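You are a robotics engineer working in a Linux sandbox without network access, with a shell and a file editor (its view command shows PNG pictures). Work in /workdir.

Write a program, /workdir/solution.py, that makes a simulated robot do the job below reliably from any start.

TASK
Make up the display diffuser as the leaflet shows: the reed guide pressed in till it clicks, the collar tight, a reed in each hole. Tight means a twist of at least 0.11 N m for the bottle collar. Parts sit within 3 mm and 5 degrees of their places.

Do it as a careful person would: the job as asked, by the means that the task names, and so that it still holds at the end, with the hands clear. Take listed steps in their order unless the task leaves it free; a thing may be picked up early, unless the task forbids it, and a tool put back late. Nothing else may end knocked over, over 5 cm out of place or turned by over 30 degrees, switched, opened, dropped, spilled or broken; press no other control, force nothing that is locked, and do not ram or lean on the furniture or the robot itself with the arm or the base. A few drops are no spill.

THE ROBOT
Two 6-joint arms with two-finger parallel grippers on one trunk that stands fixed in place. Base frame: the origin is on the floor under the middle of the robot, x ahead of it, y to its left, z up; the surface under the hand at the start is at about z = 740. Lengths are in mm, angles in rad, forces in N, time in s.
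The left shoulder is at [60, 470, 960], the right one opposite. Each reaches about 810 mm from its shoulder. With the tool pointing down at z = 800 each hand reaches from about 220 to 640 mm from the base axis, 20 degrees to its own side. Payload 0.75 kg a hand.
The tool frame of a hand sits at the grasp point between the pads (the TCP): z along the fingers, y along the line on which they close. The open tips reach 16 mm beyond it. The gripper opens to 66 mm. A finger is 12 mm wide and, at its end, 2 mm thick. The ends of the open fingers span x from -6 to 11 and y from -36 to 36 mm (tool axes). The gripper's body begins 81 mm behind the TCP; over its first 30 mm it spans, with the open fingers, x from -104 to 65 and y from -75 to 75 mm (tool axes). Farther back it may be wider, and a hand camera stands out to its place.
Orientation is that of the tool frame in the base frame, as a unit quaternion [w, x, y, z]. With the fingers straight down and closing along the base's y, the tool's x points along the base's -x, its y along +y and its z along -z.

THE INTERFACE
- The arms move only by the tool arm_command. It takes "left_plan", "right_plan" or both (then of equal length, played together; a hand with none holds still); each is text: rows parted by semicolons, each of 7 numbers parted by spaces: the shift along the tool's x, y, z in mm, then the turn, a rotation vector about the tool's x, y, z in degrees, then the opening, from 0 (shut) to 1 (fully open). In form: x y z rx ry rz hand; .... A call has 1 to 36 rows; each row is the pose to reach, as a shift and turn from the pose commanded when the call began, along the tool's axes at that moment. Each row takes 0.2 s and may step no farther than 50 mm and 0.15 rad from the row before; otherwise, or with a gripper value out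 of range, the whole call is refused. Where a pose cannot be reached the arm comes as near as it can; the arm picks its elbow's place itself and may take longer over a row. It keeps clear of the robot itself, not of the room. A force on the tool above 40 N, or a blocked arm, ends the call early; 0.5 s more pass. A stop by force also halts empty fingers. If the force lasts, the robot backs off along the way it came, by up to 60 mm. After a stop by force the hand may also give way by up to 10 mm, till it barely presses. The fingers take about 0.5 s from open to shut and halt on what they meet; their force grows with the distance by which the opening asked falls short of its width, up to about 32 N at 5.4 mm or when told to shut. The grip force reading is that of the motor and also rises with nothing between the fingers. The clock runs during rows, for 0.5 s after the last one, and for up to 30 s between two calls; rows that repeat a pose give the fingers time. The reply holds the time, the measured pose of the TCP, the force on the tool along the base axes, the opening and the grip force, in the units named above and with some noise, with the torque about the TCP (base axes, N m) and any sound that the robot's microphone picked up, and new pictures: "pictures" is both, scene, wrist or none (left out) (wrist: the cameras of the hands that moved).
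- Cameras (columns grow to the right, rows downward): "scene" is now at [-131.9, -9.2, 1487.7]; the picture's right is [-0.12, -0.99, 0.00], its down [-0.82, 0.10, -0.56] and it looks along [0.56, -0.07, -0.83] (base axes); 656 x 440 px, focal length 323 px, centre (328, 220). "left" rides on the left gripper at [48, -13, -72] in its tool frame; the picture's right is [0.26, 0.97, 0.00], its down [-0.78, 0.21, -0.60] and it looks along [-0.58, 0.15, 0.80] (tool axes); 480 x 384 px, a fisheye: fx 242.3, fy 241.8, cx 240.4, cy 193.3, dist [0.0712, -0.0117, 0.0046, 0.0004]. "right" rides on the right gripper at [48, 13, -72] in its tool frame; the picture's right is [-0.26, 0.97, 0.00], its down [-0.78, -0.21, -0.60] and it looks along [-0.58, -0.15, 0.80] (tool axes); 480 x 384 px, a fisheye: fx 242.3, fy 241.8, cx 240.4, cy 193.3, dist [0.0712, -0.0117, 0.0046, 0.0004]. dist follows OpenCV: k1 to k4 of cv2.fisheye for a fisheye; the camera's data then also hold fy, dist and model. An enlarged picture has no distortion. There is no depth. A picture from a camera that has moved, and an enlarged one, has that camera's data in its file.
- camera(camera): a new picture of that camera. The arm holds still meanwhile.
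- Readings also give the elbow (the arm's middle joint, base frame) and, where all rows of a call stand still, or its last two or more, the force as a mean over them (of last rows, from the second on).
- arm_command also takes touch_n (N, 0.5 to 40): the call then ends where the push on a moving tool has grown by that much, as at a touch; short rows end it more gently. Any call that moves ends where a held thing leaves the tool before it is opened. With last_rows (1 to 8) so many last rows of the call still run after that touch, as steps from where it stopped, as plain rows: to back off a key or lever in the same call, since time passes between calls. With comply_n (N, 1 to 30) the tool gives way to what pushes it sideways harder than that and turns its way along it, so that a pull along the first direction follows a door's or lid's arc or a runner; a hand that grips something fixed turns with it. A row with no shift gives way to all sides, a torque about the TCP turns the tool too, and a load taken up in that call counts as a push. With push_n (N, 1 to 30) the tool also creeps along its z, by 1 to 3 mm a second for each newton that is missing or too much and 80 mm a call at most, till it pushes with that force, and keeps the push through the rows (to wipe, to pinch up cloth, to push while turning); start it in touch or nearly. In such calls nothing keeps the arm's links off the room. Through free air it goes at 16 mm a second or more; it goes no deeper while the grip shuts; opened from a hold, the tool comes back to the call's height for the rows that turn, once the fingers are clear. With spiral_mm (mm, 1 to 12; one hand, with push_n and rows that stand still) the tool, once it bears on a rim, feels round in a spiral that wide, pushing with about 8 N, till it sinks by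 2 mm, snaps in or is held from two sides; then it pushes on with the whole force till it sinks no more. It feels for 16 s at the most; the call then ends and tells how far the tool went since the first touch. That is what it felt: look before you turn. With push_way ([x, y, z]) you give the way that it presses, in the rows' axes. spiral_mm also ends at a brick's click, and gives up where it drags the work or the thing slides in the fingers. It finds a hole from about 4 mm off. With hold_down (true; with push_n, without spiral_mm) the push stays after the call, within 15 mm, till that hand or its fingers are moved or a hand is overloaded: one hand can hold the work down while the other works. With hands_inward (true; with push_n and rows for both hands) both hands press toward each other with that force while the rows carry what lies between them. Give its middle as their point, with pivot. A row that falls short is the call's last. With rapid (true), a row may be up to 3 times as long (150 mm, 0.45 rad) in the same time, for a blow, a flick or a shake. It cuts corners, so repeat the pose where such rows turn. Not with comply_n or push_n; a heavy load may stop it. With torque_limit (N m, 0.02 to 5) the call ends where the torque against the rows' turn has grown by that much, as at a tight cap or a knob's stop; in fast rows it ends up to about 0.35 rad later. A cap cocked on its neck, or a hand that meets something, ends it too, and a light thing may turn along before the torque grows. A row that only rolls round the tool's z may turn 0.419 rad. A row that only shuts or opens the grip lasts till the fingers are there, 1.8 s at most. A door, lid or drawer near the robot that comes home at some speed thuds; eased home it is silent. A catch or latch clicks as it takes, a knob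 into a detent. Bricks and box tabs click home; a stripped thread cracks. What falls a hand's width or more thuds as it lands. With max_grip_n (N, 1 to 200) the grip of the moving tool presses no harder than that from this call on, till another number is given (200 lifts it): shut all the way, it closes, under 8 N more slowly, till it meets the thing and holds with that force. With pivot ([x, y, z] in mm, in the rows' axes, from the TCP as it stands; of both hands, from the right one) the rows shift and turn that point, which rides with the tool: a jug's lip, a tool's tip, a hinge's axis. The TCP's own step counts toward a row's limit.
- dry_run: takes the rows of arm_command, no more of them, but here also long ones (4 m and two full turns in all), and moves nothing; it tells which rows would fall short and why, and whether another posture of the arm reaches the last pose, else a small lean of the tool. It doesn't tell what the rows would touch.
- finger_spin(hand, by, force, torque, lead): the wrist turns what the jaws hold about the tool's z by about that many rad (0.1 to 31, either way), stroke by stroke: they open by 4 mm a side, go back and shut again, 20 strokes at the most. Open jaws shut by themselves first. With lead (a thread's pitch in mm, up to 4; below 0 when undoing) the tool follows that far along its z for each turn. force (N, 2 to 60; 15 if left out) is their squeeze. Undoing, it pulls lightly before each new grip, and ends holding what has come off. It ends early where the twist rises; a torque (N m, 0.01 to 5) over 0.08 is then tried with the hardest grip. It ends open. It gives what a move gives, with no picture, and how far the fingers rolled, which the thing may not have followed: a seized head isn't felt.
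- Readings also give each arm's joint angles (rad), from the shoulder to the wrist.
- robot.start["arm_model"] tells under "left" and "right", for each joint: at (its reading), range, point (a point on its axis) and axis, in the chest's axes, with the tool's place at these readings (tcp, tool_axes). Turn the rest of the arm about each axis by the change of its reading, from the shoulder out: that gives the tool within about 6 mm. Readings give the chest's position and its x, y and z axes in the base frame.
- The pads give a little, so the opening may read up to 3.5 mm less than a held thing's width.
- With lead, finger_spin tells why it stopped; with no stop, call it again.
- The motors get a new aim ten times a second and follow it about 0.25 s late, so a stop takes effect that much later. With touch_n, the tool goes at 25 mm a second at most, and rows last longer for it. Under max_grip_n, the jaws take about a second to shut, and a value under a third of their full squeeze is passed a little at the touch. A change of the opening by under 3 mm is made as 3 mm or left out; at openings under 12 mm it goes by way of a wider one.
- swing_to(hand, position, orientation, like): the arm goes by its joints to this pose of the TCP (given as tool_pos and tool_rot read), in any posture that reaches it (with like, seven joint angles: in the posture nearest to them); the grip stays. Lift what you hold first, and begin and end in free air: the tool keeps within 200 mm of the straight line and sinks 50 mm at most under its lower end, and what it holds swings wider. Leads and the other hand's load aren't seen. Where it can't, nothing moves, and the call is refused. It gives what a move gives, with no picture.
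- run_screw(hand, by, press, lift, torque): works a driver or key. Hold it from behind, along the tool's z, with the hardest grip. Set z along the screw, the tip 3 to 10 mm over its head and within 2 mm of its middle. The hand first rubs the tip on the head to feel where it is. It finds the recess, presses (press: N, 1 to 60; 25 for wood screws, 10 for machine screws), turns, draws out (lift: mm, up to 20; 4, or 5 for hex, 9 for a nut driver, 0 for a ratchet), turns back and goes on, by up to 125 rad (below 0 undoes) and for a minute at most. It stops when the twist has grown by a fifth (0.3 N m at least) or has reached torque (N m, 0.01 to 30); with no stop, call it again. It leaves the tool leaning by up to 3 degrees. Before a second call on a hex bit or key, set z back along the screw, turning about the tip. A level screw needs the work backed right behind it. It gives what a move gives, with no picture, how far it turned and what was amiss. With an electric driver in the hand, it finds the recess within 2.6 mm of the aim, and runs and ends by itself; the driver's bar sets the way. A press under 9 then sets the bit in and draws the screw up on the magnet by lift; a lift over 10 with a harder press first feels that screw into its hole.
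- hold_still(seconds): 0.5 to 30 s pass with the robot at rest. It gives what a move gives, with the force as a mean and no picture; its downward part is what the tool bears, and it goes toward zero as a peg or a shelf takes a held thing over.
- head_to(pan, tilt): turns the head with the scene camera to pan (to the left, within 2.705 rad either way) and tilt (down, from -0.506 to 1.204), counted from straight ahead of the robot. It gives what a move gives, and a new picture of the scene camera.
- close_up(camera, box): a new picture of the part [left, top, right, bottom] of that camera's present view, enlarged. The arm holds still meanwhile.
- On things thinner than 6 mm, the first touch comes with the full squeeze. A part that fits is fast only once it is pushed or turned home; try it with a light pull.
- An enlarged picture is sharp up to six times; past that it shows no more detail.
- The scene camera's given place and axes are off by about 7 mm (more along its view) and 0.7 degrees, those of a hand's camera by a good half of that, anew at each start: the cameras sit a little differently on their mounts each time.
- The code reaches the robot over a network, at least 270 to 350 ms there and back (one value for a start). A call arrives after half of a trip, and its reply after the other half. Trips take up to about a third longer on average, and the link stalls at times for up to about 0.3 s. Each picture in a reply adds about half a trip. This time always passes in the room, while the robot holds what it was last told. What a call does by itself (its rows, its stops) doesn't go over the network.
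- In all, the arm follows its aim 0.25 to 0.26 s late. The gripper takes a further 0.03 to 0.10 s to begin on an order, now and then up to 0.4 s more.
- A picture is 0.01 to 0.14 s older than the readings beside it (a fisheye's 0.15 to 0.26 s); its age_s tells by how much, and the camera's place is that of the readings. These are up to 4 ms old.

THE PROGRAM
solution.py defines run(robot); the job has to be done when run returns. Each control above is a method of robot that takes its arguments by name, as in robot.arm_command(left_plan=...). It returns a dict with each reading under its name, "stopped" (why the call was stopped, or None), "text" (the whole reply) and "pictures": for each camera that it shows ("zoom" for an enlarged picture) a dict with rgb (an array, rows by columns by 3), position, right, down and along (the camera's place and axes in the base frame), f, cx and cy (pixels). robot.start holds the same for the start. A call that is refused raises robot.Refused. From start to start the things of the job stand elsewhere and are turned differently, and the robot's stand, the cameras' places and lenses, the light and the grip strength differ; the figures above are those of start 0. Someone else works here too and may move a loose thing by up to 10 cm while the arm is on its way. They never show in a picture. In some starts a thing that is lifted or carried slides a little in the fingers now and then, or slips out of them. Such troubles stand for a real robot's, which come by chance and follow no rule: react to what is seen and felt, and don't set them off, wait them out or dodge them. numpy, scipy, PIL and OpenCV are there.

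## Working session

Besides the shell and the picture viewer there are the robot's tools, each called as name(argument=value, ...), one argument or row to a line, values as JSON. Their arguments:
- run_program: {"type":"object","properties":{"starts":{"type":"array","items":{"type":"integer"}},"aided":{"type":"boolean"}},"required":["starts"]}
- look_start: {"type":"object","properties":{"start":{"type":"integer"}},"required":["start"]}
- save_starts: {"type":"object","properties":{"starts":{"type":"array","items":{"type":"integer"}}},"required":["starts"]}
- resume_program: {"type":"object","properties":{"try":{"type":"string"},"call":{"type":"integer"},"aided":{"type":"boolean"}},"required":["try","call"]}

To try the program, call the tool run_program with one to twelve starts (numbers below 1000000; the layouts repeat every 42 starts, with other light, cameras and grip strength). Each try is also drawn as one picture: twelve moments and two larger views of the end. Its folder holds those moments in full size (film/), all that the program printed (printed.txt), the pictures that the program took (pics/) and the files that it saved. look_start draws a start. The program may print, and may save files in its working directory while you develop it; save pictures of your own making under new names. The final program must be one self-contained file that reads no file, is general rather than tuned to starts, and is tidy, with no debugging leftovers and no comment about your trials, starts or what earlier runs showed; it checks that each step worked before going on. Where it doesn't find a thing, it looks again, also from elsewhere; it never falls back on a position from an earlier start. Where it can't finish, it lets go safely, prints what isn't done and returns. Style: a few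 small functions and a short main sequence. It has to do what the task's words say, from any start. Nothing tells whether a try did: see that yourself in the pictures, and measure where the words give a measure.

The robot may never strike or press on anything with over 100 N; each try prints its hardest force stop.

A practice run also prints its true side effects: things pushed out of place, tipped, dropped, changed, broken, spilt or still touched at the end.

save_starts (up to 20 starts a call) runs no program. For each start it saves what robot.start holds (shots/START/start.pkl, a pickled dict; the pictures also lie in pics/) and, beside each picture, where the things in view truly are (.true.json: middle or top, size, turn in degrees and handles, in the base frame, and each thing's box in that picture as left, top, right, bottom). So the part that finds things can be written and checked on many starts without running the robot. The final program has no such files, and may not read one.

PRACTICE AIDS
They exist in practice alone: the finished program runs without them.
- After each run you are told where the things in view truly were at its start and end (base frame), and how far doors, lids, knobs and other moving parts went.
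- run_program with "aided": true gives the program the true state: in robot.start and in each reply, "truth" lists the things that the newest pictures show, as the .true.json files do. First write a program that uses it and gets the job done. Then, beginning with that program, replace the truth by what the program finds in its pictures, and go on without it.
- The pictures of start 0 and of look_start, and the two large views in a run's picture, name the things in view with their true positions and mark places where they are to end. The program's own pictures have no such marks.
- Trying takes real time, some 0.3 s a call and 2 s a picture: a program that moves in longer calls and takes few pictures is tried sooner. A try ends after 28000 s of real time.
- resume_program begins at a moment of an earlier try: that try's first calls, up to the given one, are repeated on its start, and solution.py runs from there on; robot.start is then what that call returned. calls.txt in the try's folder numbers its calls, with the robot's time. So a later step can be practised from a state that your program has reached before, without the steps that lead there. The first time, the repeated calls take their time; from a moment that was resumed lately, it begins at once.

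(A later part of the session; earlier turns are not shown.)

```bash
cd /workdir; cat src/p4*.py src/p5*.py
```

```text
# ---------------------------------------------------------------- the parts

class Shape:
    """A turned part, given by the corners (radius, height, sharp) of its section, counter-clockwise.

    grips are the heights above its middle at which the pads may take it, the best first.
    """

    def __init__(self, name, corners, grips, weight=0.0):
        corners = np.array(corners, float)
        self.name, self.grips, self.weight = name, grips, weight
        self.height, self.radius = corners[:, 1].max(), corners[:, 0].max()
        self.section, self.sharp = corners[:, :2] - [0, self.height / 2], corners[:, 2] > 0
        self.sides = np.roll(self.section, -1, 0) - self.section
        self.outward = unit(self.sides)[:, ::-1] * [1, -1]
        self.solid = np.zeros((1000, 400), np.uint8)
        cv2.fillPoly(self.solid, [np.int32(10 * self.section + [0, 500])], 1)
        self.solid = cv2.erode(self.solid, np.ones((3, 3)))
        self.corners = self.rings(16)[0].reshape(-1, 3)
        self.size, self.foot = np.hypot(self.radius, self.height / 2), -self.height / 2 * UP

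    def distance(self, points):
        return np.maximum(np.hypot(points[..., 0], points[..., 1]) - self.radius, np.abs(points[..., 2]) - self.height / 2)

    def holds(self, points):
        rows, columns = np.clip(10 * points[..., 2] + 500, 0, 999), np.minimum(10 * length(points[..., :2]), 399)
        return self.solid[rows.astype(int), columns.astype(int)] > 0

    def rings(self, count):
        """Points and tangents round every corner of the section."""
        out, tangents = circle([0, 0, 0], 1, count)
        points = self.section[:, None, :1] * out + self.section[:, None, 1:] * UP
        return points, np.broadcast_to(tangents, points.shape), out

    def edges(self, eye):
        """The outline and the sharp corners that an eye sees; all in the part's own frame."""
        points, tangents, out = self.rings(40)
        normals = self.outward[:, None, :1] * out + self.outward[:, None, 1:] * UP
        after, before = (np.sum(n * (eye - points), -1) > 0 for n in (normals, np.roll(normals, 1, 0)))
        shown = ((after != before) | (after & self.sharp[:, None])) & (self.section[:, :1] > 0)
        pieces = [(points[shown], tangents[shown])]
        for (r, z), (dr, dz), (nr, nz) in zip(self.section, self.sides, self.outward):
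            graze = (r * nr - nz * (eye[2] - z)) / (nr * length(eye[:2]) + 1e-9)
            for swing in (1, -1) if nr > 0.1 and abs(graze) < 1 and np.hypot(dr, dz) > 2 else ():
                way = heading(bearing(eye) + swing * np.arccos(graze))
                count = int(8 * np.hypot(dr, dz) / self.radius) + 1
                pieces.append(line(r * way + z * UP, (r + dr) * way + (z + dz) * UP, count))
        points, tangents = joined(pieces)
        sight = points[:, None] + unit(eye - points)[:, None] * np.geomspace(0.7, 2.5 * self.radius, 40)[:, None]
        free = ~self.holds(sight).any(1)
        return points[free], tangents[free]


class Reed(Shape):
    """A thin rod."""

    def __init__(self):
        super().__init__('reed', [(1.5, z, 0) for z in range(0, 201, 20)], [92.0])

    def edges(self, eye):
        side = self.radius * unit(np.cross(UP, eye))
        return joined([line(k * side + self.foot, k * side - self.foot, 100) for k in (1, -1)] +
                      [line(k * self.foot - 0.7 * side, k * self.foot + 0.7 * side, 5) for k in (1, -1)])


class Plinth(Block):
    """The block with the round recess; its frame lies in the middle of the recess's floor."""

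    name, size = 'plinth', 70.0

    def __init__(self):
        super().__init__((-45, 45), (-60, 60), (-7, 17))

    def edges(self, eye):
        top = self.corners[[1, 5, 7, 3]]
        pieces = [circle(17 * UP, RECESS_RADIUS, 48)]
        for a, b in zip(np.roll(top, 1, 0), top):
            pieces.append(line(a, b, 24))
            if np.cross(b - a, UP) @ unit(eye - a) > 0.15:
                pieces += [line(a - 24 * UP, b - 24 * UP, 16), line(a, a - 24 * UP, 5), line(b, b - 24 * UP, 5)]
        return joined(pieces)


class Leaflet(Block):
    """The standing card; its frame lies in the middle of its lower edge, with z up its face."""

    name, lean = 'leaflet', turn([0, 0.48, 0])
    face = np.array([(0, -210, 0), (0, 210, 0), (0, 210, 303), (0, -210, 303)])

    def __init__(self):
        super().__init__((0, 200), (-210, 210), (-100, 303))

    def edges(self, eye):
        return joined([line(a, b, 30) for a, b in zip(np.roll(self.face, 1, 0), self.face)])


class Mouth:
    """The top of the closed bottle: the collar's ring and the guide's five holes, from the middle of the guide's face."""

    name, size, holes = 'holes', 24.0, circle([0, 0, 0], 8.5, 5)[0]

    def edges(self, eye):
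        points, tangents = COLLAR.edges(eye + 10 * UP)
        return joined([(points - 10 * UP, tangents)] + [circle(hole, 3.5, 24) for hole in self.holes])


BOTTLE = Shape('bottle', [(0, 0, 0), (27, 0, 0), (28, 1.5, 0), (28, 17.4, 1), (28, 41.8, 1), (28, 56.2, 0), (23.2, 64.2, 0),
                          (16, 69, 1), (16, 86, 1), (13.6, 86, 1), (13.6, 40, 0), (0, 40, 0)], [-8.0], 2.5)
GUIDE = Shape('reed guide', [(0, 7, 0), (11.1, 7, 1), (11.1, 0, 1), (11.9, 0, 1), (12.6, 7, 1), (15, 7, 1), (15, 15, 1),
                             (0, 15, 0)], [3.5, -2.0])
COLLAR = Shape('collar', [(17, 0, 1), (21, 0, 1), (21, 23.3, 0), (20.3, 24, 1), (14, 24, 1), (13.2, 23.2, 0), (13.2, 22, 0),
                          (17, 22, 0)], [2.0])
REED, PLINTH, LEAFLET, MOUTH = Reed(), Plinth(), Leaflet(), Mouth()

# ---------------------------------------------------------------- the bench

PLATFORM_TOP = 836.0
ANY_AXES = [frame(np.cos(tilt) * UP + np.sin(tilt) * heading(way)) for tilt in np.radians(np.arange(0, 181, 15))
            for way in np.linspace(0, 2 * np.pi, max(1, round(24 * np.sin(tilt))), endpoint=False)]


def find_platform(view):
    """The robot's own platform, which reaches over the table's edge."""
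    x, y = np.meshgrid(np.arange(130, 230, 0.5), np.arange(-300, 300, 10.0))
    pixels = view.project(np.stack([x, y, 0 * x + PLATFORM_TOP], -1))
    profile = np.median(view.sample(view.tone, pixels), 0)
    slope = length(profile[8:] - profile[:-8])
    rise = np.argmax(slope > min(0.5 * slope.max(), 1.0))
    return Body(Block((-600, 0), (-900, 900), (-200, 0)), [x[0, 4 + rise + slope[rise:rise + 12].argmax()], 0, PLATFORM_TOP])


def find_leaflet(view, board):
    """Try the card's outline at all places behind the board, and fit the one that is palest inside."""
    points, tangents = LEAFLET.edges(None)
    pale = cv2.blur(np.log(view.rgb[..., 2] + np.float32(20)), (3, 3))
    places = board.centre + box(np.arange(100, 400, 10), np.arange(-250, 251, 10), TABLE)
    tried = []
    for yaw in np.arange(-0.7, 0.71, 0.04):
        R = turn(yaw * UP) @ LEAFLET.lean
        inner, outer = (view.project(places[:, None] + (points + k * np.cross([1, 0, 0], tangents)) @ R.T) for k in (8, -8))
        step = np.clip(view.sample(pale, inner) - view.sample(pale, outer), -0.3, 0.3)
        merits = np.sum(step * view.shows(inner) * view.shows(outer) * np.repeat([1, 2, 1, 1], 30), 1)
        tried.append((merits.max(), yaw, places[merits.argmax()]))
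    _, yaw, place = max(tried)
    fit = fit_edges([view], LEAFLET.edges, place, turn(yaw * UP) @ LEAFLET.lean, [6, 6, 0.1, 0.001, 0.001, 0.03], (4, 3, 2))
    return Body(LEAFLET, fit.p, fit.R)


class Bench:
    """The table with all that is known to be on it."""

    def __init__(self, scene, arms):
        self.scene, self.board, self.arms = scene, scene.board, arms
        self.platform, self.leaflet = find_platform(scene.view), find_leaflet(scene.view, self.board)
        self.table = Body(Block((-2000, 2000), (-2000, 2000), (0, TABLE)), [0, 0, 0])
        self.felt = Body(Block((-95, 95), (-310, 310), (0, FELT)), self.board.centre, self.board.R)
        self.rails = [Body(Block((-54, 54), (-5, 5), (0, 12)), self.board.at(0, y, FELT), self.board.R) for y in (-135, -245)]
        self.plinth = Body(PLINTH, self.board.seat, self.board.R)
        self.parts, self.lying, self.standing = {}, [], []

    def tiles(self):
        """Enlarged pictures of the table round the board."""
        return [self.scene.picture(self.board.at(40, y, TABLE), 230) for y in (0, -300, 300)]

    def find_plinth(self, far):
        """Look for the plinth within so many mm of where it was last seen."""
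        view = self.scene.picture(self.plinth.p, 90 + far).without_robot()
        cells, steps = np.arange(-far, far + 1, 40), np.arange(-20, 21, 2.5)
        bodies = [Body(PLINTH, self.plinth.p + [x, y, 0], turn(yaw * UP) @ self.plinth.R)
                  for x, y, yaw in box(cells, cells, np.linspace(-1, 1, 9) * (0.1 + far / 400))]
        plinth = search([view], bodies, box(steps, steps, 0), 2.0, [3, 3, 0.1, 0.001, 0.001, 0.05], 4)
        if plinth.support > 0.45:
            self.plinth = plinth
        return plinth.support > 0.45

    def things(self, but=()):
        every = [self.table, self.felt, self.platform, self.leaflet, self.plinth, *self.rails, *self.parts.values(),
                 *self.lying, *self.standing]
        return [body for body in every if body not in but]

    def room(self, points, but=()):
        """How far each point is from the nearest thing."""
        return np.min([body.distance(points) for body in self.things(but)], 0)

    def floor(self, points):
        """The height of what bears a thing at each of these points."""
        heights = np.full(np.shape(points)[:-1], TABLE)
        for body in (self.felt, *self.rails, self.plinth):
            top = body.hull()[:, 2].max()
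            heights = np.where(body.distance(points * (1 - UP) + (top - 1) * UP) < 0, top, heights)
        return heights

    def map_of(self, views, z, known):
        """The table as these pictures show it, in cells of a millimetre: places, colours, and where nothing known lies."""
        known = [*known, self.leaflet.at(1.03 * LEAFLET.face - 8 * UP)]
        x, y = np.meshgrid(np.arange(self.platform.p[0] - 15, self.board.centre[0] + 300),
                           np.arange(-520, 520) + self.board.centre[1], indexing='ij')
        places = np.stack([x, y, 0 * x + z], -1)
        tone, seen = np.zeros(places.shape, np.float32), np.zeros(x.shape, bool)
        for view in views:
            pixels = view.project(places)
            shown = view.without(known).shows(pixels) & (self.platform.distance(view.on_level(pixels, PLATFORM_TOP - 1)) > 2)
            tone[shown & ~seen] = view.sample(view.tone, pixels[shown & ~seen])
            seen |= shown
        return places, tone, cv2.erode(np.uint8(seen), np.ones((3, 3))) > 0

    def spots(self, views):
        """Places where edges run every way and nothing known lies, the plainest first."""
        known = [self.plinth, *self.rails, *self.parts.values(), *self.lying]
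        rims = [self.felt.at(box((-97, 97), (y - 6, y + 6), (TABLE, FELT))) for y in (-308, 308)]
        places, tone, seen = self.map_of(views, FELT + 11, rims + [body.hull() for body in known])
        dx, dy = (cv2.Sobel(tone, -1, *order) / 8 for order in ((1, 0), (0, 1)))
        weight = seen / (np.sqrt((dx * dx + dy * dy).sum(2)) + 0.5) ** 1.5
        xx, xy, yy = (cv2.GaussianBlur(np.float32((a * b).sum(2) * weight), (0, 0), 9)
                      for a, b in ((dx, dx), (dx, dy), (dy, dy)))
        strength = (xx + yy) / 2 - np.hypot((xx - yy) / 2, xy)
        peaks = (strength == cv2.dilate(strength, np.ones((31, 31)))) & (strength > 0.04)
        return places[peaks][np.argsort(-strength[peaks])]

    def resting(self, view, shape, point, far):
        """The best fit of a part that lies any way up within so many mm of where this point is seen."""
        pixel, slack = view.project(point), shape.radius / 13
        floor = self.floor(view.on_level(pixel, FELT + shape.radius))
        steps = np.arange(-far, far + 0.1, 1.3 * slack)
        bodies = [Body(shape, view.on_level(pixel, floor - (shape.corners @ R[2]).min()), R) for R in ANY_AXES]
        return search([view], bodies, box(steps, steps, 0), slack, [3, 3, 3, 0.1, 0.1, 0.1], 12)

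    def guesses(self, views, shape, count):
        """Where these pictures may show a part, the likeliest first."""
        fits, found = [], []
        for spot in self.spots(views)[:count]:
            view = min(views, key=lambda view: length(view.project(spot) - view.size / 2))
            fits.append(self.resting(view.without([body.hull() for body in self.parts.values()]), shape, spot,
                                     shape.height / 2 + 8))
        for body in sorted(fits, key=lambda body: -body.merit):
            clear = min(thing.distance(body.p) for thing in (self.leaflet, self.platform, *self.parts.values())) > 5
            if body.merit > 1 and clear and all(length(body.p - other.p) > 20 for other in found):
                found.append(body)
        return found

    def laid(self, view, ends):
        """The reed that is seen between two points, laid on what bears it."""
        pixels, along = view.project(ends), np.linspace(-1, 1, 81)[:, None]
        rises = np.arange(-30, 30.1, 0.5)
        for _ in range(3):
            floor = self.floor(ends.mean(0) + along * (ends[1] - ends[0]) / 2)[:, None]
            heights = np.max(floor - along * rises, 0) + REED.radius
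            ends = view.on_level(pixels, heights.min() + rises[heights.argmin()] * np.array([[-1], [1]]))
        return Body(REED, ends.mean(0), frame(unit(ends[1] - ends[0])))

    def reeds_in(self, views):
        """The reeds that these pictures show lying about, the plainest first."""
        rims = [self.felt.at(box((x - 4, x + 4), (-310, 310), (TABLE, FELT))) for x in (-94, 94)]
        places, tone, seen = self.map_of(views, FELT + 8, rims + [body.hull() for body in self.standing])
        span, middle, ridges, found = int(length(seen.shape)), np.array(seen.shape) / 2, [], []
        for way in np.radians(np.arange(0, 180, 1.5)):
            axes = turn(way * UP)[:2, :2]
            to_map = np.column_stack([axes, middle - axes @ [span / 2, span / 2]])
            bright, shown = (cv2.warpAffine(image, to_map[::-1], (span, span), flags=cv2.INTER_LINEAR + cv2.WARP_INVERSE_MAP)
                             for image in (tone[..., 0], np.float32(seen)))
            bright = cv2.blur(bright, (7, 1))
            ridge = np.clip(bright - np.maximum(np.roll(bright, 3, 0), np.roll(bright, -3, 0)), -0.1, 0.6) * shown / 0.6
            merit = (3.5 * cv2.blur(ridge, (201, 1)) * 201 - 2.5 * cv2.blur(ridge, (261, 1)) * 261) / 201
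            for row, column in np.argwhere((merit > 0.2) & (merit == cv2.dilate(merit, np.ones((9, 101))))):
                ridges.append((merit[row, column], way, *(to_map @ [column, row, 1])))
        for merit, way, x, y in sorted(ridges, reverse=True)[:200]:
            reed = self.laid(views[0], places[0, 0] + [x, y, 0] + np.outer([-100, 100], heading(way)))
            points = reed.at(line(REED.foot, -REED.foot, 50)[0])
            reed.merit = merit - sum(np.mean(other.distance(points) < 6) for other in found)
            if reed.merit > 0.2:
                found.append(reed)
        return sorted(found, key=lambda reed: -reed.merit)
```

```bash
cd /workdir; cat src/p6*.py src/p7*.py
```

```text
# ---------------------------------------------------------------- planning

PAD = np.array([1.0, 0.0, 11.0])
SPINS = turn(np.outer(np.arange(24) * np.pi / 12, UP))
Pick = namedtuple('Pick', 'cost arm held p R')


def within(q):
    return np.all((q > LOWEST + [0.05, 0.05, 0.15, 0.05, 0.05, 0.05]) & (q < HIGHEST - 0.05), -1)


def strain(q):
    """How awkward a posture is."""
    elbow = np.maximum(1.0 - q[..., 2], 0) + np.maximum(q[..., 2] - 2.4, 0)
    wrist = 0.3 * np.abs(q[..., 3]) + 2 * np.maximum(0.5 - np.abs(q[..., 4]), 0) + 0.1 * np.abs(q[..., 5])
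    return np.where(within(q), 4 * elbow ** 2 + wrist, np.inf)


def rate(bench, arm, p, R, opening, back=0.0, but=(), shown=None):
    """The cost of each of these tool poses; endless where the hand cannot be, or cannot come from so far back.

    shown is a point that the hand should not hide from the camera on the head.
    """
    lean = angle(R[..., 2], -UP)
    cost = np.maximum(*(strain(arm.joints(p - k * R[..., 2], R)) for k in (0, back)))
    cost = np.where(lean < 1.1, cost + 0.6 * lean + 2 * np.abs(R[..., 2, 1]), np.inf)
    fit, points = np.isfinite(cost), hand_points(opening)
    if back:
        points = np.vstack([points, points[::3] - back / 2 * UP, points[::3] - back * UP])
    cloud = p[fit, None] + points @ np.swapaxes(R[fit], 1, 2)
    for body in bench.things(but):
        room = np.min(body.distance(cloud) - np.minimum(3.0 - 0.07 * points[:, 2], 10), -1)
        cost[fit] += np.where(room > 0, np.exp(-np.abs(room) / 6), np.inf)
    if shown is not None:
        sight = unit(bench.scene.view.p - shown)
        aside = np.where((cloud - shown) @ sight > 25, length(np.cross(cloud - shown, sight)), np.inf)
        cost[fit] += 2 * np.exp(-aside.min(-1) / 15)
    return cost


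def viewing(arm, target, distance, R):
    """Where the TCP is when the hand's camera has a target well in view."""
    return target - np.asarray(distance)[..., None] * (R @ unit([-0.3, 0.1 * arm.side, 0.95])) - R @ arm.mount[0]


def vantage(bench, arms, target, distance, radius, but=()):
    """The arm and the pose from which a ball round a point is best seen."""
    azimuth, pitch, far = grid(np.arange(12) * np.pi / 6, np.arange(-0.75, 0.8, 0.25), distance * np.array([1, 1.3, 1.7]))
    R, rim, options = facing(azimuth, pitch), circle(target, radius, 8)[0], []
    for rank, arm in enumerate(arms):
        p = viewing(arm, target, far, R)
        eyes = p + R @ arm.mount[0]
        sights = rim[:, None] + unit(eyes[:, None] - rim)[:, :, None] * np.arange(10, 160, 10)[:, None]
        hidden = np.mean(bench.room(sights, but).min(-1) < 2, -1)
        cost = rate(bench, arm, p - 15 * UP, R, JAWS) + 2 * far / distance + 6 * hidden + 0.3 * rank
        options.append((cost.min(), rank, p[cost.argmin()], R[cost.argmin()]))
    cost, rank, p, R = min(options)
    if not np.isfinite(cost):
        raise Setback('no hand can get a look')
    return arms[rank], p, R


def opening_for(shape):
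    return min(2 * shape.radius + 15, JAWS)


def run_up(held):
    """How far the hand draws back to be clear of what it holds."""
    return max(35 - held.hull()[:, 2].min(), 35) if held.shape is not REED else 40.0


def lean_of(held):
    """By how much the tool leans when it holds this part upright."""
    return np.arctan2(-held.axis[0], -held.axis[2])


def picks(bench, arm, part, leans):
    """The best way to take a part for each of these leans of the tool against the part's axis."""
    axes = facing(bearing(part.axis), np.pi - angle(part.axis, UP)) @ SPINS
    but = [part, bench.table, bench.felt] if part.shape is REED else [part]
    found = []
    for lean in leans:
        for rank, height in enumerate(part.shape.grips):
            own = facing(0, lean).T
            held, R = Body(part.shape, PAD - height * own[:, 2], own), axes @ own.T
            p = part.p - R @ held.p
            cost = rate(bench, arm, p, R, opening_for(part.shape), run_up(held), but) + rank
            if np.isfinite(cost.min()):
                found.append(Pick(cost.min(), arm, held, p[cost.argmin()], R[cost.argmin()]))
                break
    return found


def placings(held, centre, tilt):
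    """The tool poses, all round, at which a held part has its middle at this point and this tilt."""
    lean = lean_of(held)
    R = facing(0, lean - np.copysign(tilt, lean))
    R = SPINS @ turn_onto(R @ held.axis, R @ facing(0, lean)[2]) @ R
    return centre - R @ held.p, R


def best_placing(bench, arm, held, centre, tilt, but=(), shown=None):
    """The cost and the tool pose of the best way to bring a held part there; a lying one must be takable from its top."""
    p, R = placings(held, centre, tilt)
    cost = rate(bench, arm, p, R, opening_for(held.shape), run_up(held), but, shown)
    if tilt == np.pi / 2:
        cost = cost + np.roll(cost, len(SPINS) // 2) / 2
    return cost.min(), p[cost.argmin()], R[cost.argmin()]


def free_spots(bench, arms, but=()):
    """Level, roomy places that these arms reach with ease, the best first."""
    places = bench.board.centre + box(np.arange(-140, 161, 20), np.arange(-300, 301, 20), 0) @ bench.board.R.T
    rim = bench.felt.distance(places + 400 * UP)
    places[:, 2] = bench.floor(places)
    room = np.minimum(bench.room(places + 12 * UP, [bench.table, bench.felt, *but]), 2 * np.abs(rim))
    far = np.max([length((places - arm.shoulder)[:, :2]) for arm in arms], 0)
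    cost = np.exp((55 - room) / 25) + (np.maximum(far - 480, 0) / 100) ** 2 + 0.3 * (rim > 0)
    spots = []
    while len(spots) < 5 and np.isfinite(cost.min()):
        spots.append(places[cost.argmin()])
        cost[(length(places - spots[-1]) < 50) | (room < 40)] = np.inf
    return spots


def best_stop(bench, arms, held, but=()):
    """The cost, pose and tilt at which the first of these arms best puts a part down, as upright as it can."""
    spots = free_spots(bench, arms, but)
    for tilt in (0, np.pi / 2, np.pi):
        if abs(abs(lean_of(held)) - tilt) < 1.1:
            middle = held.shape.radius if tilt == np.pi / 2 else held.shape.height / 2
            cost, p, R = min(((cost + 0.2 * rank, p, R) for rank, spot in enumerate(spots) for cost, p, R in
                              [best_placing(bench, arms[0], held, spot + middle * UP, tilt, but)]), key=lambda one: one[0])
            if np.isfinite(cost):
                return cost + 4 * tilt, p, R
    return np.inf, None, None


def way_to(bench, arm, goal, lowest):
    """Joint angles that lead to the goal, no higher above this level than it takes to keep clear of everything."""
    points = np.vstack([hand_points(round(max(arm.width, arm.opening)))] + ([arm.held.hull()] if arm.held else []))
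    ways = []
    for level, inward in zip(*grid(lowest + np.array([0, 30, 60, 100, 150, 220]), (0, 70))):
        stops = [arm.q, goal]
        for q in stops[:2]:
            p, R = arm.pose(q)
            rise = max(level - (p + points @ R.T)[:, 2].min(), 0)
            stops.insert(-1, np.clip(arm.joints(p + [-inward, 0, rise], R, q), LOWEST + 0.1, HIGHEST - 0.05) if rise + inward else q)
        p, R = arm.pose(np.vstack([np.linspace(a, b, count) for a, b, count in zip(stops, stops[1:], (6, 24, 6))]))
        room = bench.room(p[:, None] + points @ np.swapaxes(R, 1, 2)).min(1)
        wanted = np.minimum(np.minimum(room[0] + 0.2 * length(p - p[0]), room[-1] + 0.2 * length(p - p[-1])), 30)
        ways.append((max(np.max(wanted - room), 3), len(ways), stops[1:]))
        if ways[-1][0] == 3:
            break
    return min(ways)[2]

# ---------------------------------------------------------------- moving and looking

def travel(bench, arm, p, R):
    """Take a hand to a pose, clear of everything on the bench."""
    goal = arm.joints(p, R)
    stops = way_to(bench, arm, goal, TABLE + (25 if arm.held else 130))
    if not arm.follow(np.repeat(arm.aims(stops), 2, 0)):
        raise Setback('the %s arm was stopped on its way' % arm.name)
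    arm.swing(goal)


def parking(arm):
    return arm.shoulder + [250, 0, 90], facing(0, 0)


def park(bench, but=()):
    """Get the arms out of the way."""
    for arm in bench.arms:
        if arm not in but and not arm.parked:
            travel(bench, arm, *parking(arm))
            arm.parked = True


def visit(bench, arm, p, R, opening=JAWS, staying=None):
    park(bench, [arm, staying])
    arm.grip(opening)
    travel(bench, arm, p, R)


def nearest_first(bench, point):
    return sorted(bench.arms, key=lambda arm: length((point - arm.shoulder)[:2]))


def calibrate(bench, arm):
    """Look at the board from postures that differ as much as they can."""
    board = bench.board
    swing, pitch, roll, along, far = grid([-0.6, 0, 0.6], [-0.3, 0, 0.3, 0.6], [-0.9, 0, 0.9], [-100, 0, 100], [230, 320])
    target = board.seat + along[:, None] * board.R[:, 1]
    R = facing(bearing(target - arm.shoulder) + swing, pitch, roll + swing)
    p = viewing(arm, target, far, R)
    q = arm.joints(p, R)
    q = q[within(q) & (q[:, 2] < 2.3) & (q[:, 4] > 0.5) & (p[:, 2] > 900) & (p[:, 1] * arm.side > -200) &
          (p[:, 0] > 260) & (p[:, 0] < board.centre[0] + 110)]
    spread = q * [3, 2, 2, 1.5, 1.5, 0.7]
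    choice, gaps = length(spread - spread.mean(0)).argmin(), np.inf
    for _ in range(min(len(q), 14)):
        visit(bench, arm, *arm.pose(q[choice]))
        arm.look(board)
        if len(arm.sightings) == 8:
            return
        gaps = np.minimum(gaps, length(spread - spread[choice]))
        choice = gaps.argmax()
    if len(arm.sightings) < 4:
        raise Failed('the %s hand cannot make out the board' % arm.name)


def set_up(robot):
    arms = [Arm(robot, 'left'), Arm(robot, 'right')]
    for arm in arms:
        arm.swing(arm.joints(*parking(arm)))
        arm.parked = True
    bench = Bench(Scene(robot), arms)
    for arm in arms:
        calibrate(bench, arm)
    return bench


def plain(body):
    """Whether the pictures leave no doubt about this fit."""
    return body.merit > 3.2 and body.support > 0.55


def look_at(bench, point, distance, radius, but=()):
    """A close-up from the hand that sees a point best."""
    arm, p, R = vantage(bench, nearest_first(bench, point), point, distance, 20, but)
    visit(bench, arm, p, R)
    return arm.picture(point, radius).without(arm.solids()[:2])


def lookouts(bench):
    """Sets of pictures of the table: from the head, then from the hands, first of what the platform hides."""
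    park(bench)
    yield bench.tiles()
    x, y = bench.board.centre[:2]
    strip = box(bench.platform.p[0] + 30, y + np.array([200, 60, -80, -220, 340]), FELT + 11)
    rest = box([x - 100, x + 20, x + 140], y + np.array([100, -100, 300, -300]), FELT + 11)
    for point in [*strip, *rest]:
        try:
            yield [look_at(bench, point, 260, 125)]
        except Setback:
            continue


def inspect(bench, guess):
    """The part that a hand's camera finds where it is guessed to be, or None."""
    shape = guess.shape
    bench.parts[shape] = guess
    view = look_at(bench, guess.p, 170 + shape.height / 2, 1.5 * shape.size + 20, [guess])
    rivals = [shape] if shape is BOTTLE else [GUIDE, COLLAR]
    rough = [guess] + [bench.resting(view, rival, guess.p, 0.3 * shape.height + 8) for rival in rivals]
    part = max((search_near([view], body, 4, 0.08) for body in rough), key=lambda body: body.merit)
    return part if part.shape is shape and plain(part) else None


def locate(bench, shape):
    """Find a part: where it was last seen, or else wherever the cameras show it."""
    part = shape in bench.parts and inspect(bench, bench.parts[shape])
    places = lookouts(bench)
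    while not part:
        bench.parts.pop(shape, None)
        views = next(places, None)
        if views is None:
            raise Failed('the %s is nowhere to be seen' % shape.name)
        guesses = bench.guesses(views, shape, 10)[:3] if len(views) > 1 else bench.guesses(views, shape, 5)[:1]
        part = next(filter(None, (inspect(bench, guess) for guess in guesses if guess.merit > 1.8)), None)
    bench.parts[shape] = part
    return part


def anchored(bench, arm, eye, target, around, radius, hide):
    """Close-ups from the head and from the hand eye, each placed so that it shows the target where it is known to be."""
    views = []
    for camera in (bench.scene, eye):
        view = camera.picture(around, radius).without(arm.solids())
        seen = search_near([view.without(hide)], target, 6, 0)
        if seen.support > 0.4 and seen.count > 30:
            views.append(view.placed(view.p + target.p - seen.p, view.R))
        elif camera is eye:
            raise Setback('the %s is not where it was' % target.shape.name)
    eye.errors[12:15] += target.p - seen.p
    return views


# ---------------------------------------------------------------- taking and putting

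def clasp(arm, part, held, R):
    """From a little way back, bring the pads round a part and shut them."""
    p, way = part.p - R @ held.p, R[:, 2]
    if not (arm.glide(p - run_up(held) * way, R) and arm.glide(p - 12 * way, R)):
        raise Setback('the hand was stopped on its way to the %s' % part.shape.name)
    arm.poise(p - 6 * way, R, way=way, within=1.0)
    if not arm.feel(6 * way):
        arm.ease()
    arm.grip(0)
    arm.rest()
    if not 1.0 < arm.width / part.shape.radius < 2.3:
        raise Setback('the fingers have not got the %s' % part.shape.name)
    arm.carry(part)


def take(bench, pick, part, staying=None):
    """Look at a part once more from just above it, take it and lift it."""
    arm, held, shape = pick.arm, pick.held, part.shape
    visit(bench, arm, pick.p - run_up(held) * pick.R[:, 2], pick.R, opening_for(shape), staying)
    if shape is REED:
        view, steps = arm.picture(part.at(70 * UP), 50).without(arm.solids()[:2]), np.arange(-9, 10)
        turned = [Body(REED, part.p, turn(yaw * UP) @ part.R) for yaw in (0, -0.02, 0.02)]
        seen = search([view], turned, box(steps, steps, 0), 0.8, [2, 2, 0.3, 0.002, 0.002, 0.02], 3)
    else:
        seen = search_near([arm.picture(part.p, 1.25 * shape.size + 14).without(arm.solids()[:2])], part, 7, 0.06)
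    if seen.support < 0.5 or seen.count < 30:
        raise Setback('the %s is no longer where it was' % shape.name)
    clasp(arm, seen, held, turn_onto(part.axis, seen.axis) @ pick.R)
    p, R = arm.pose()
    arm.glide(p - 40 * R[:, 2], R)


def check_grip(arm):
    """See how the part lies in the hand."""
    part = arm.carried()
    view = arm.picture(part.p, 1.25 * part.shape.size + 14).without(arm.solids()[:2])
    seen = search_near([view], arm.carried(), 5, 0.1)
    if seen.support > 0.45:
        arm.carry(seen)


def let_go(bench, arm):
    """Open the fingers and draw back from the part."""
    arm.ease()
    part, back = arm.carried(), run_up(arm.held)
    p, R = arm.pose()
    arm.grip(opening_for(part.shape))
    arm.glide(p - back * R[:, 2], R)
    bench.parts[part.shape] = part


def put_down(bench, arm, taker):
    """Put the held part on a free place where the taker reaches it, as upright as can be."""
    _, p, R = best_stop(bench, [arm, taker], arm.held)
    if p is None:
        raise Setback('there is no place to put the %s down' % arm.held.shape.name)
    travel(bench, arm, p + 20 * UP, R)
    arm.poise(p + 7 * UP, R, within=2.0)
    arm.feel(-16 * UP)
    let_go(bench, arm)


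def fetch(bench, shape, centre, most_lean):
    """Get a part into a hand that can fit it with its middle at this point; on the way it is put down and turned as needed."""
    arms = nearest_first(bench, centre)
    builders = [arm for arm in arms if arm is arms[0] or length((centre - arm.shoulder)[:2]) < 540]
    for _ in range(6):
        part, moves = bench.parts[shape], []
        leans = [lean for lean in np.radians(np.arange(-170, 181, 10)) if abs(abs(lean) - angle(part.axis, UP)) < 1.1]
        for pick in [pick for arm in arms for pick in picks(bench, arm, part, leans)]:
            lean = abs(lean_of(pick.held))
            if pick.arm in builders and lean < most_lean:
                cost = best_placing(bench, pick.arm, pick.held, centre, 0, [part, bench.parts[BOTTLE]], centre + shape.foot)[0]
                moves.append((pick.cost + cost + 2 * lean, True, pick))
            moves.append((pick.cost + best_stop(bench, [pick.arm, arms[0]], pick.held, [part])[0] + 4, False, pick))
        cost, direct, pick = min(moves, key=lambda move: move[0], default=(np.inf, None, None))
        if not np.isfinite(cost):
            raise Setback('no hand can take the %s' % shape.name)
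        take(bench, pick, part)
        del bench.parts[shape]
        check_grip(pick.arm)
        if direct:
            return pick.arm
        put_down(bench, pick.arm, arms[0])
        locate(bench, shape)
    raise Setback('the %s will not stand upright' % shape.name)


def upright(arm, R, point):
    """The tool pose, near to these axes, at which the held part stands upright with its foot at a point."""
    R = turn_onto(R @ arm.held.axis, UP) @ R
    return point - R @ arm.held.at(arm.held.shape.foot), R


def lower_into(bench, arm, target, rim, depth, least):
    """Line the held part up over a rim of the target and lower it till it stops, at least so deep."""
    shape, others = arm.held.shape, [body for body in bench.parts.values() if length(body.p - rim) < 60 and body is not target]
    _, _, R = best_placing(bench, arm, arm.held, rim - depth * UP - shape.foot, 0, [target, *others], rim)
    travel(bench, arm, *upright(arm, R, rim + 16 * UP))
    height = 16.0
    for _ in range(10):
        around, hide = (arm.carried().p + target.p) / 2, [body.hull() for body in (arm.carried(), *others)]
        views = anchored(bench, arm, arm, target, around, target.shape.size + 30, hide)
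        arm.carry(search_near(views, arm.carried(), 4, 0.05))
        p, R = upright(arm, R, rim + 4 * UP)
        foot = arm.held.at(shape.foot)
        miss = length(arm.off(p, R, foot)[:2])
        if miss > 0.5 or height > 4:
            arm.poise(p, R, foot)
        if miss < 1.5 and height == 4:
            arm.feel(-(depth + 10) * UP)
            if rim[2] - arm.carried().at(shape.foot)[2] > least:
                return
            arm.poise(p, R, foot)
        height = 4.0
    raise Setback('the %s does not go in' % shape.name)
```

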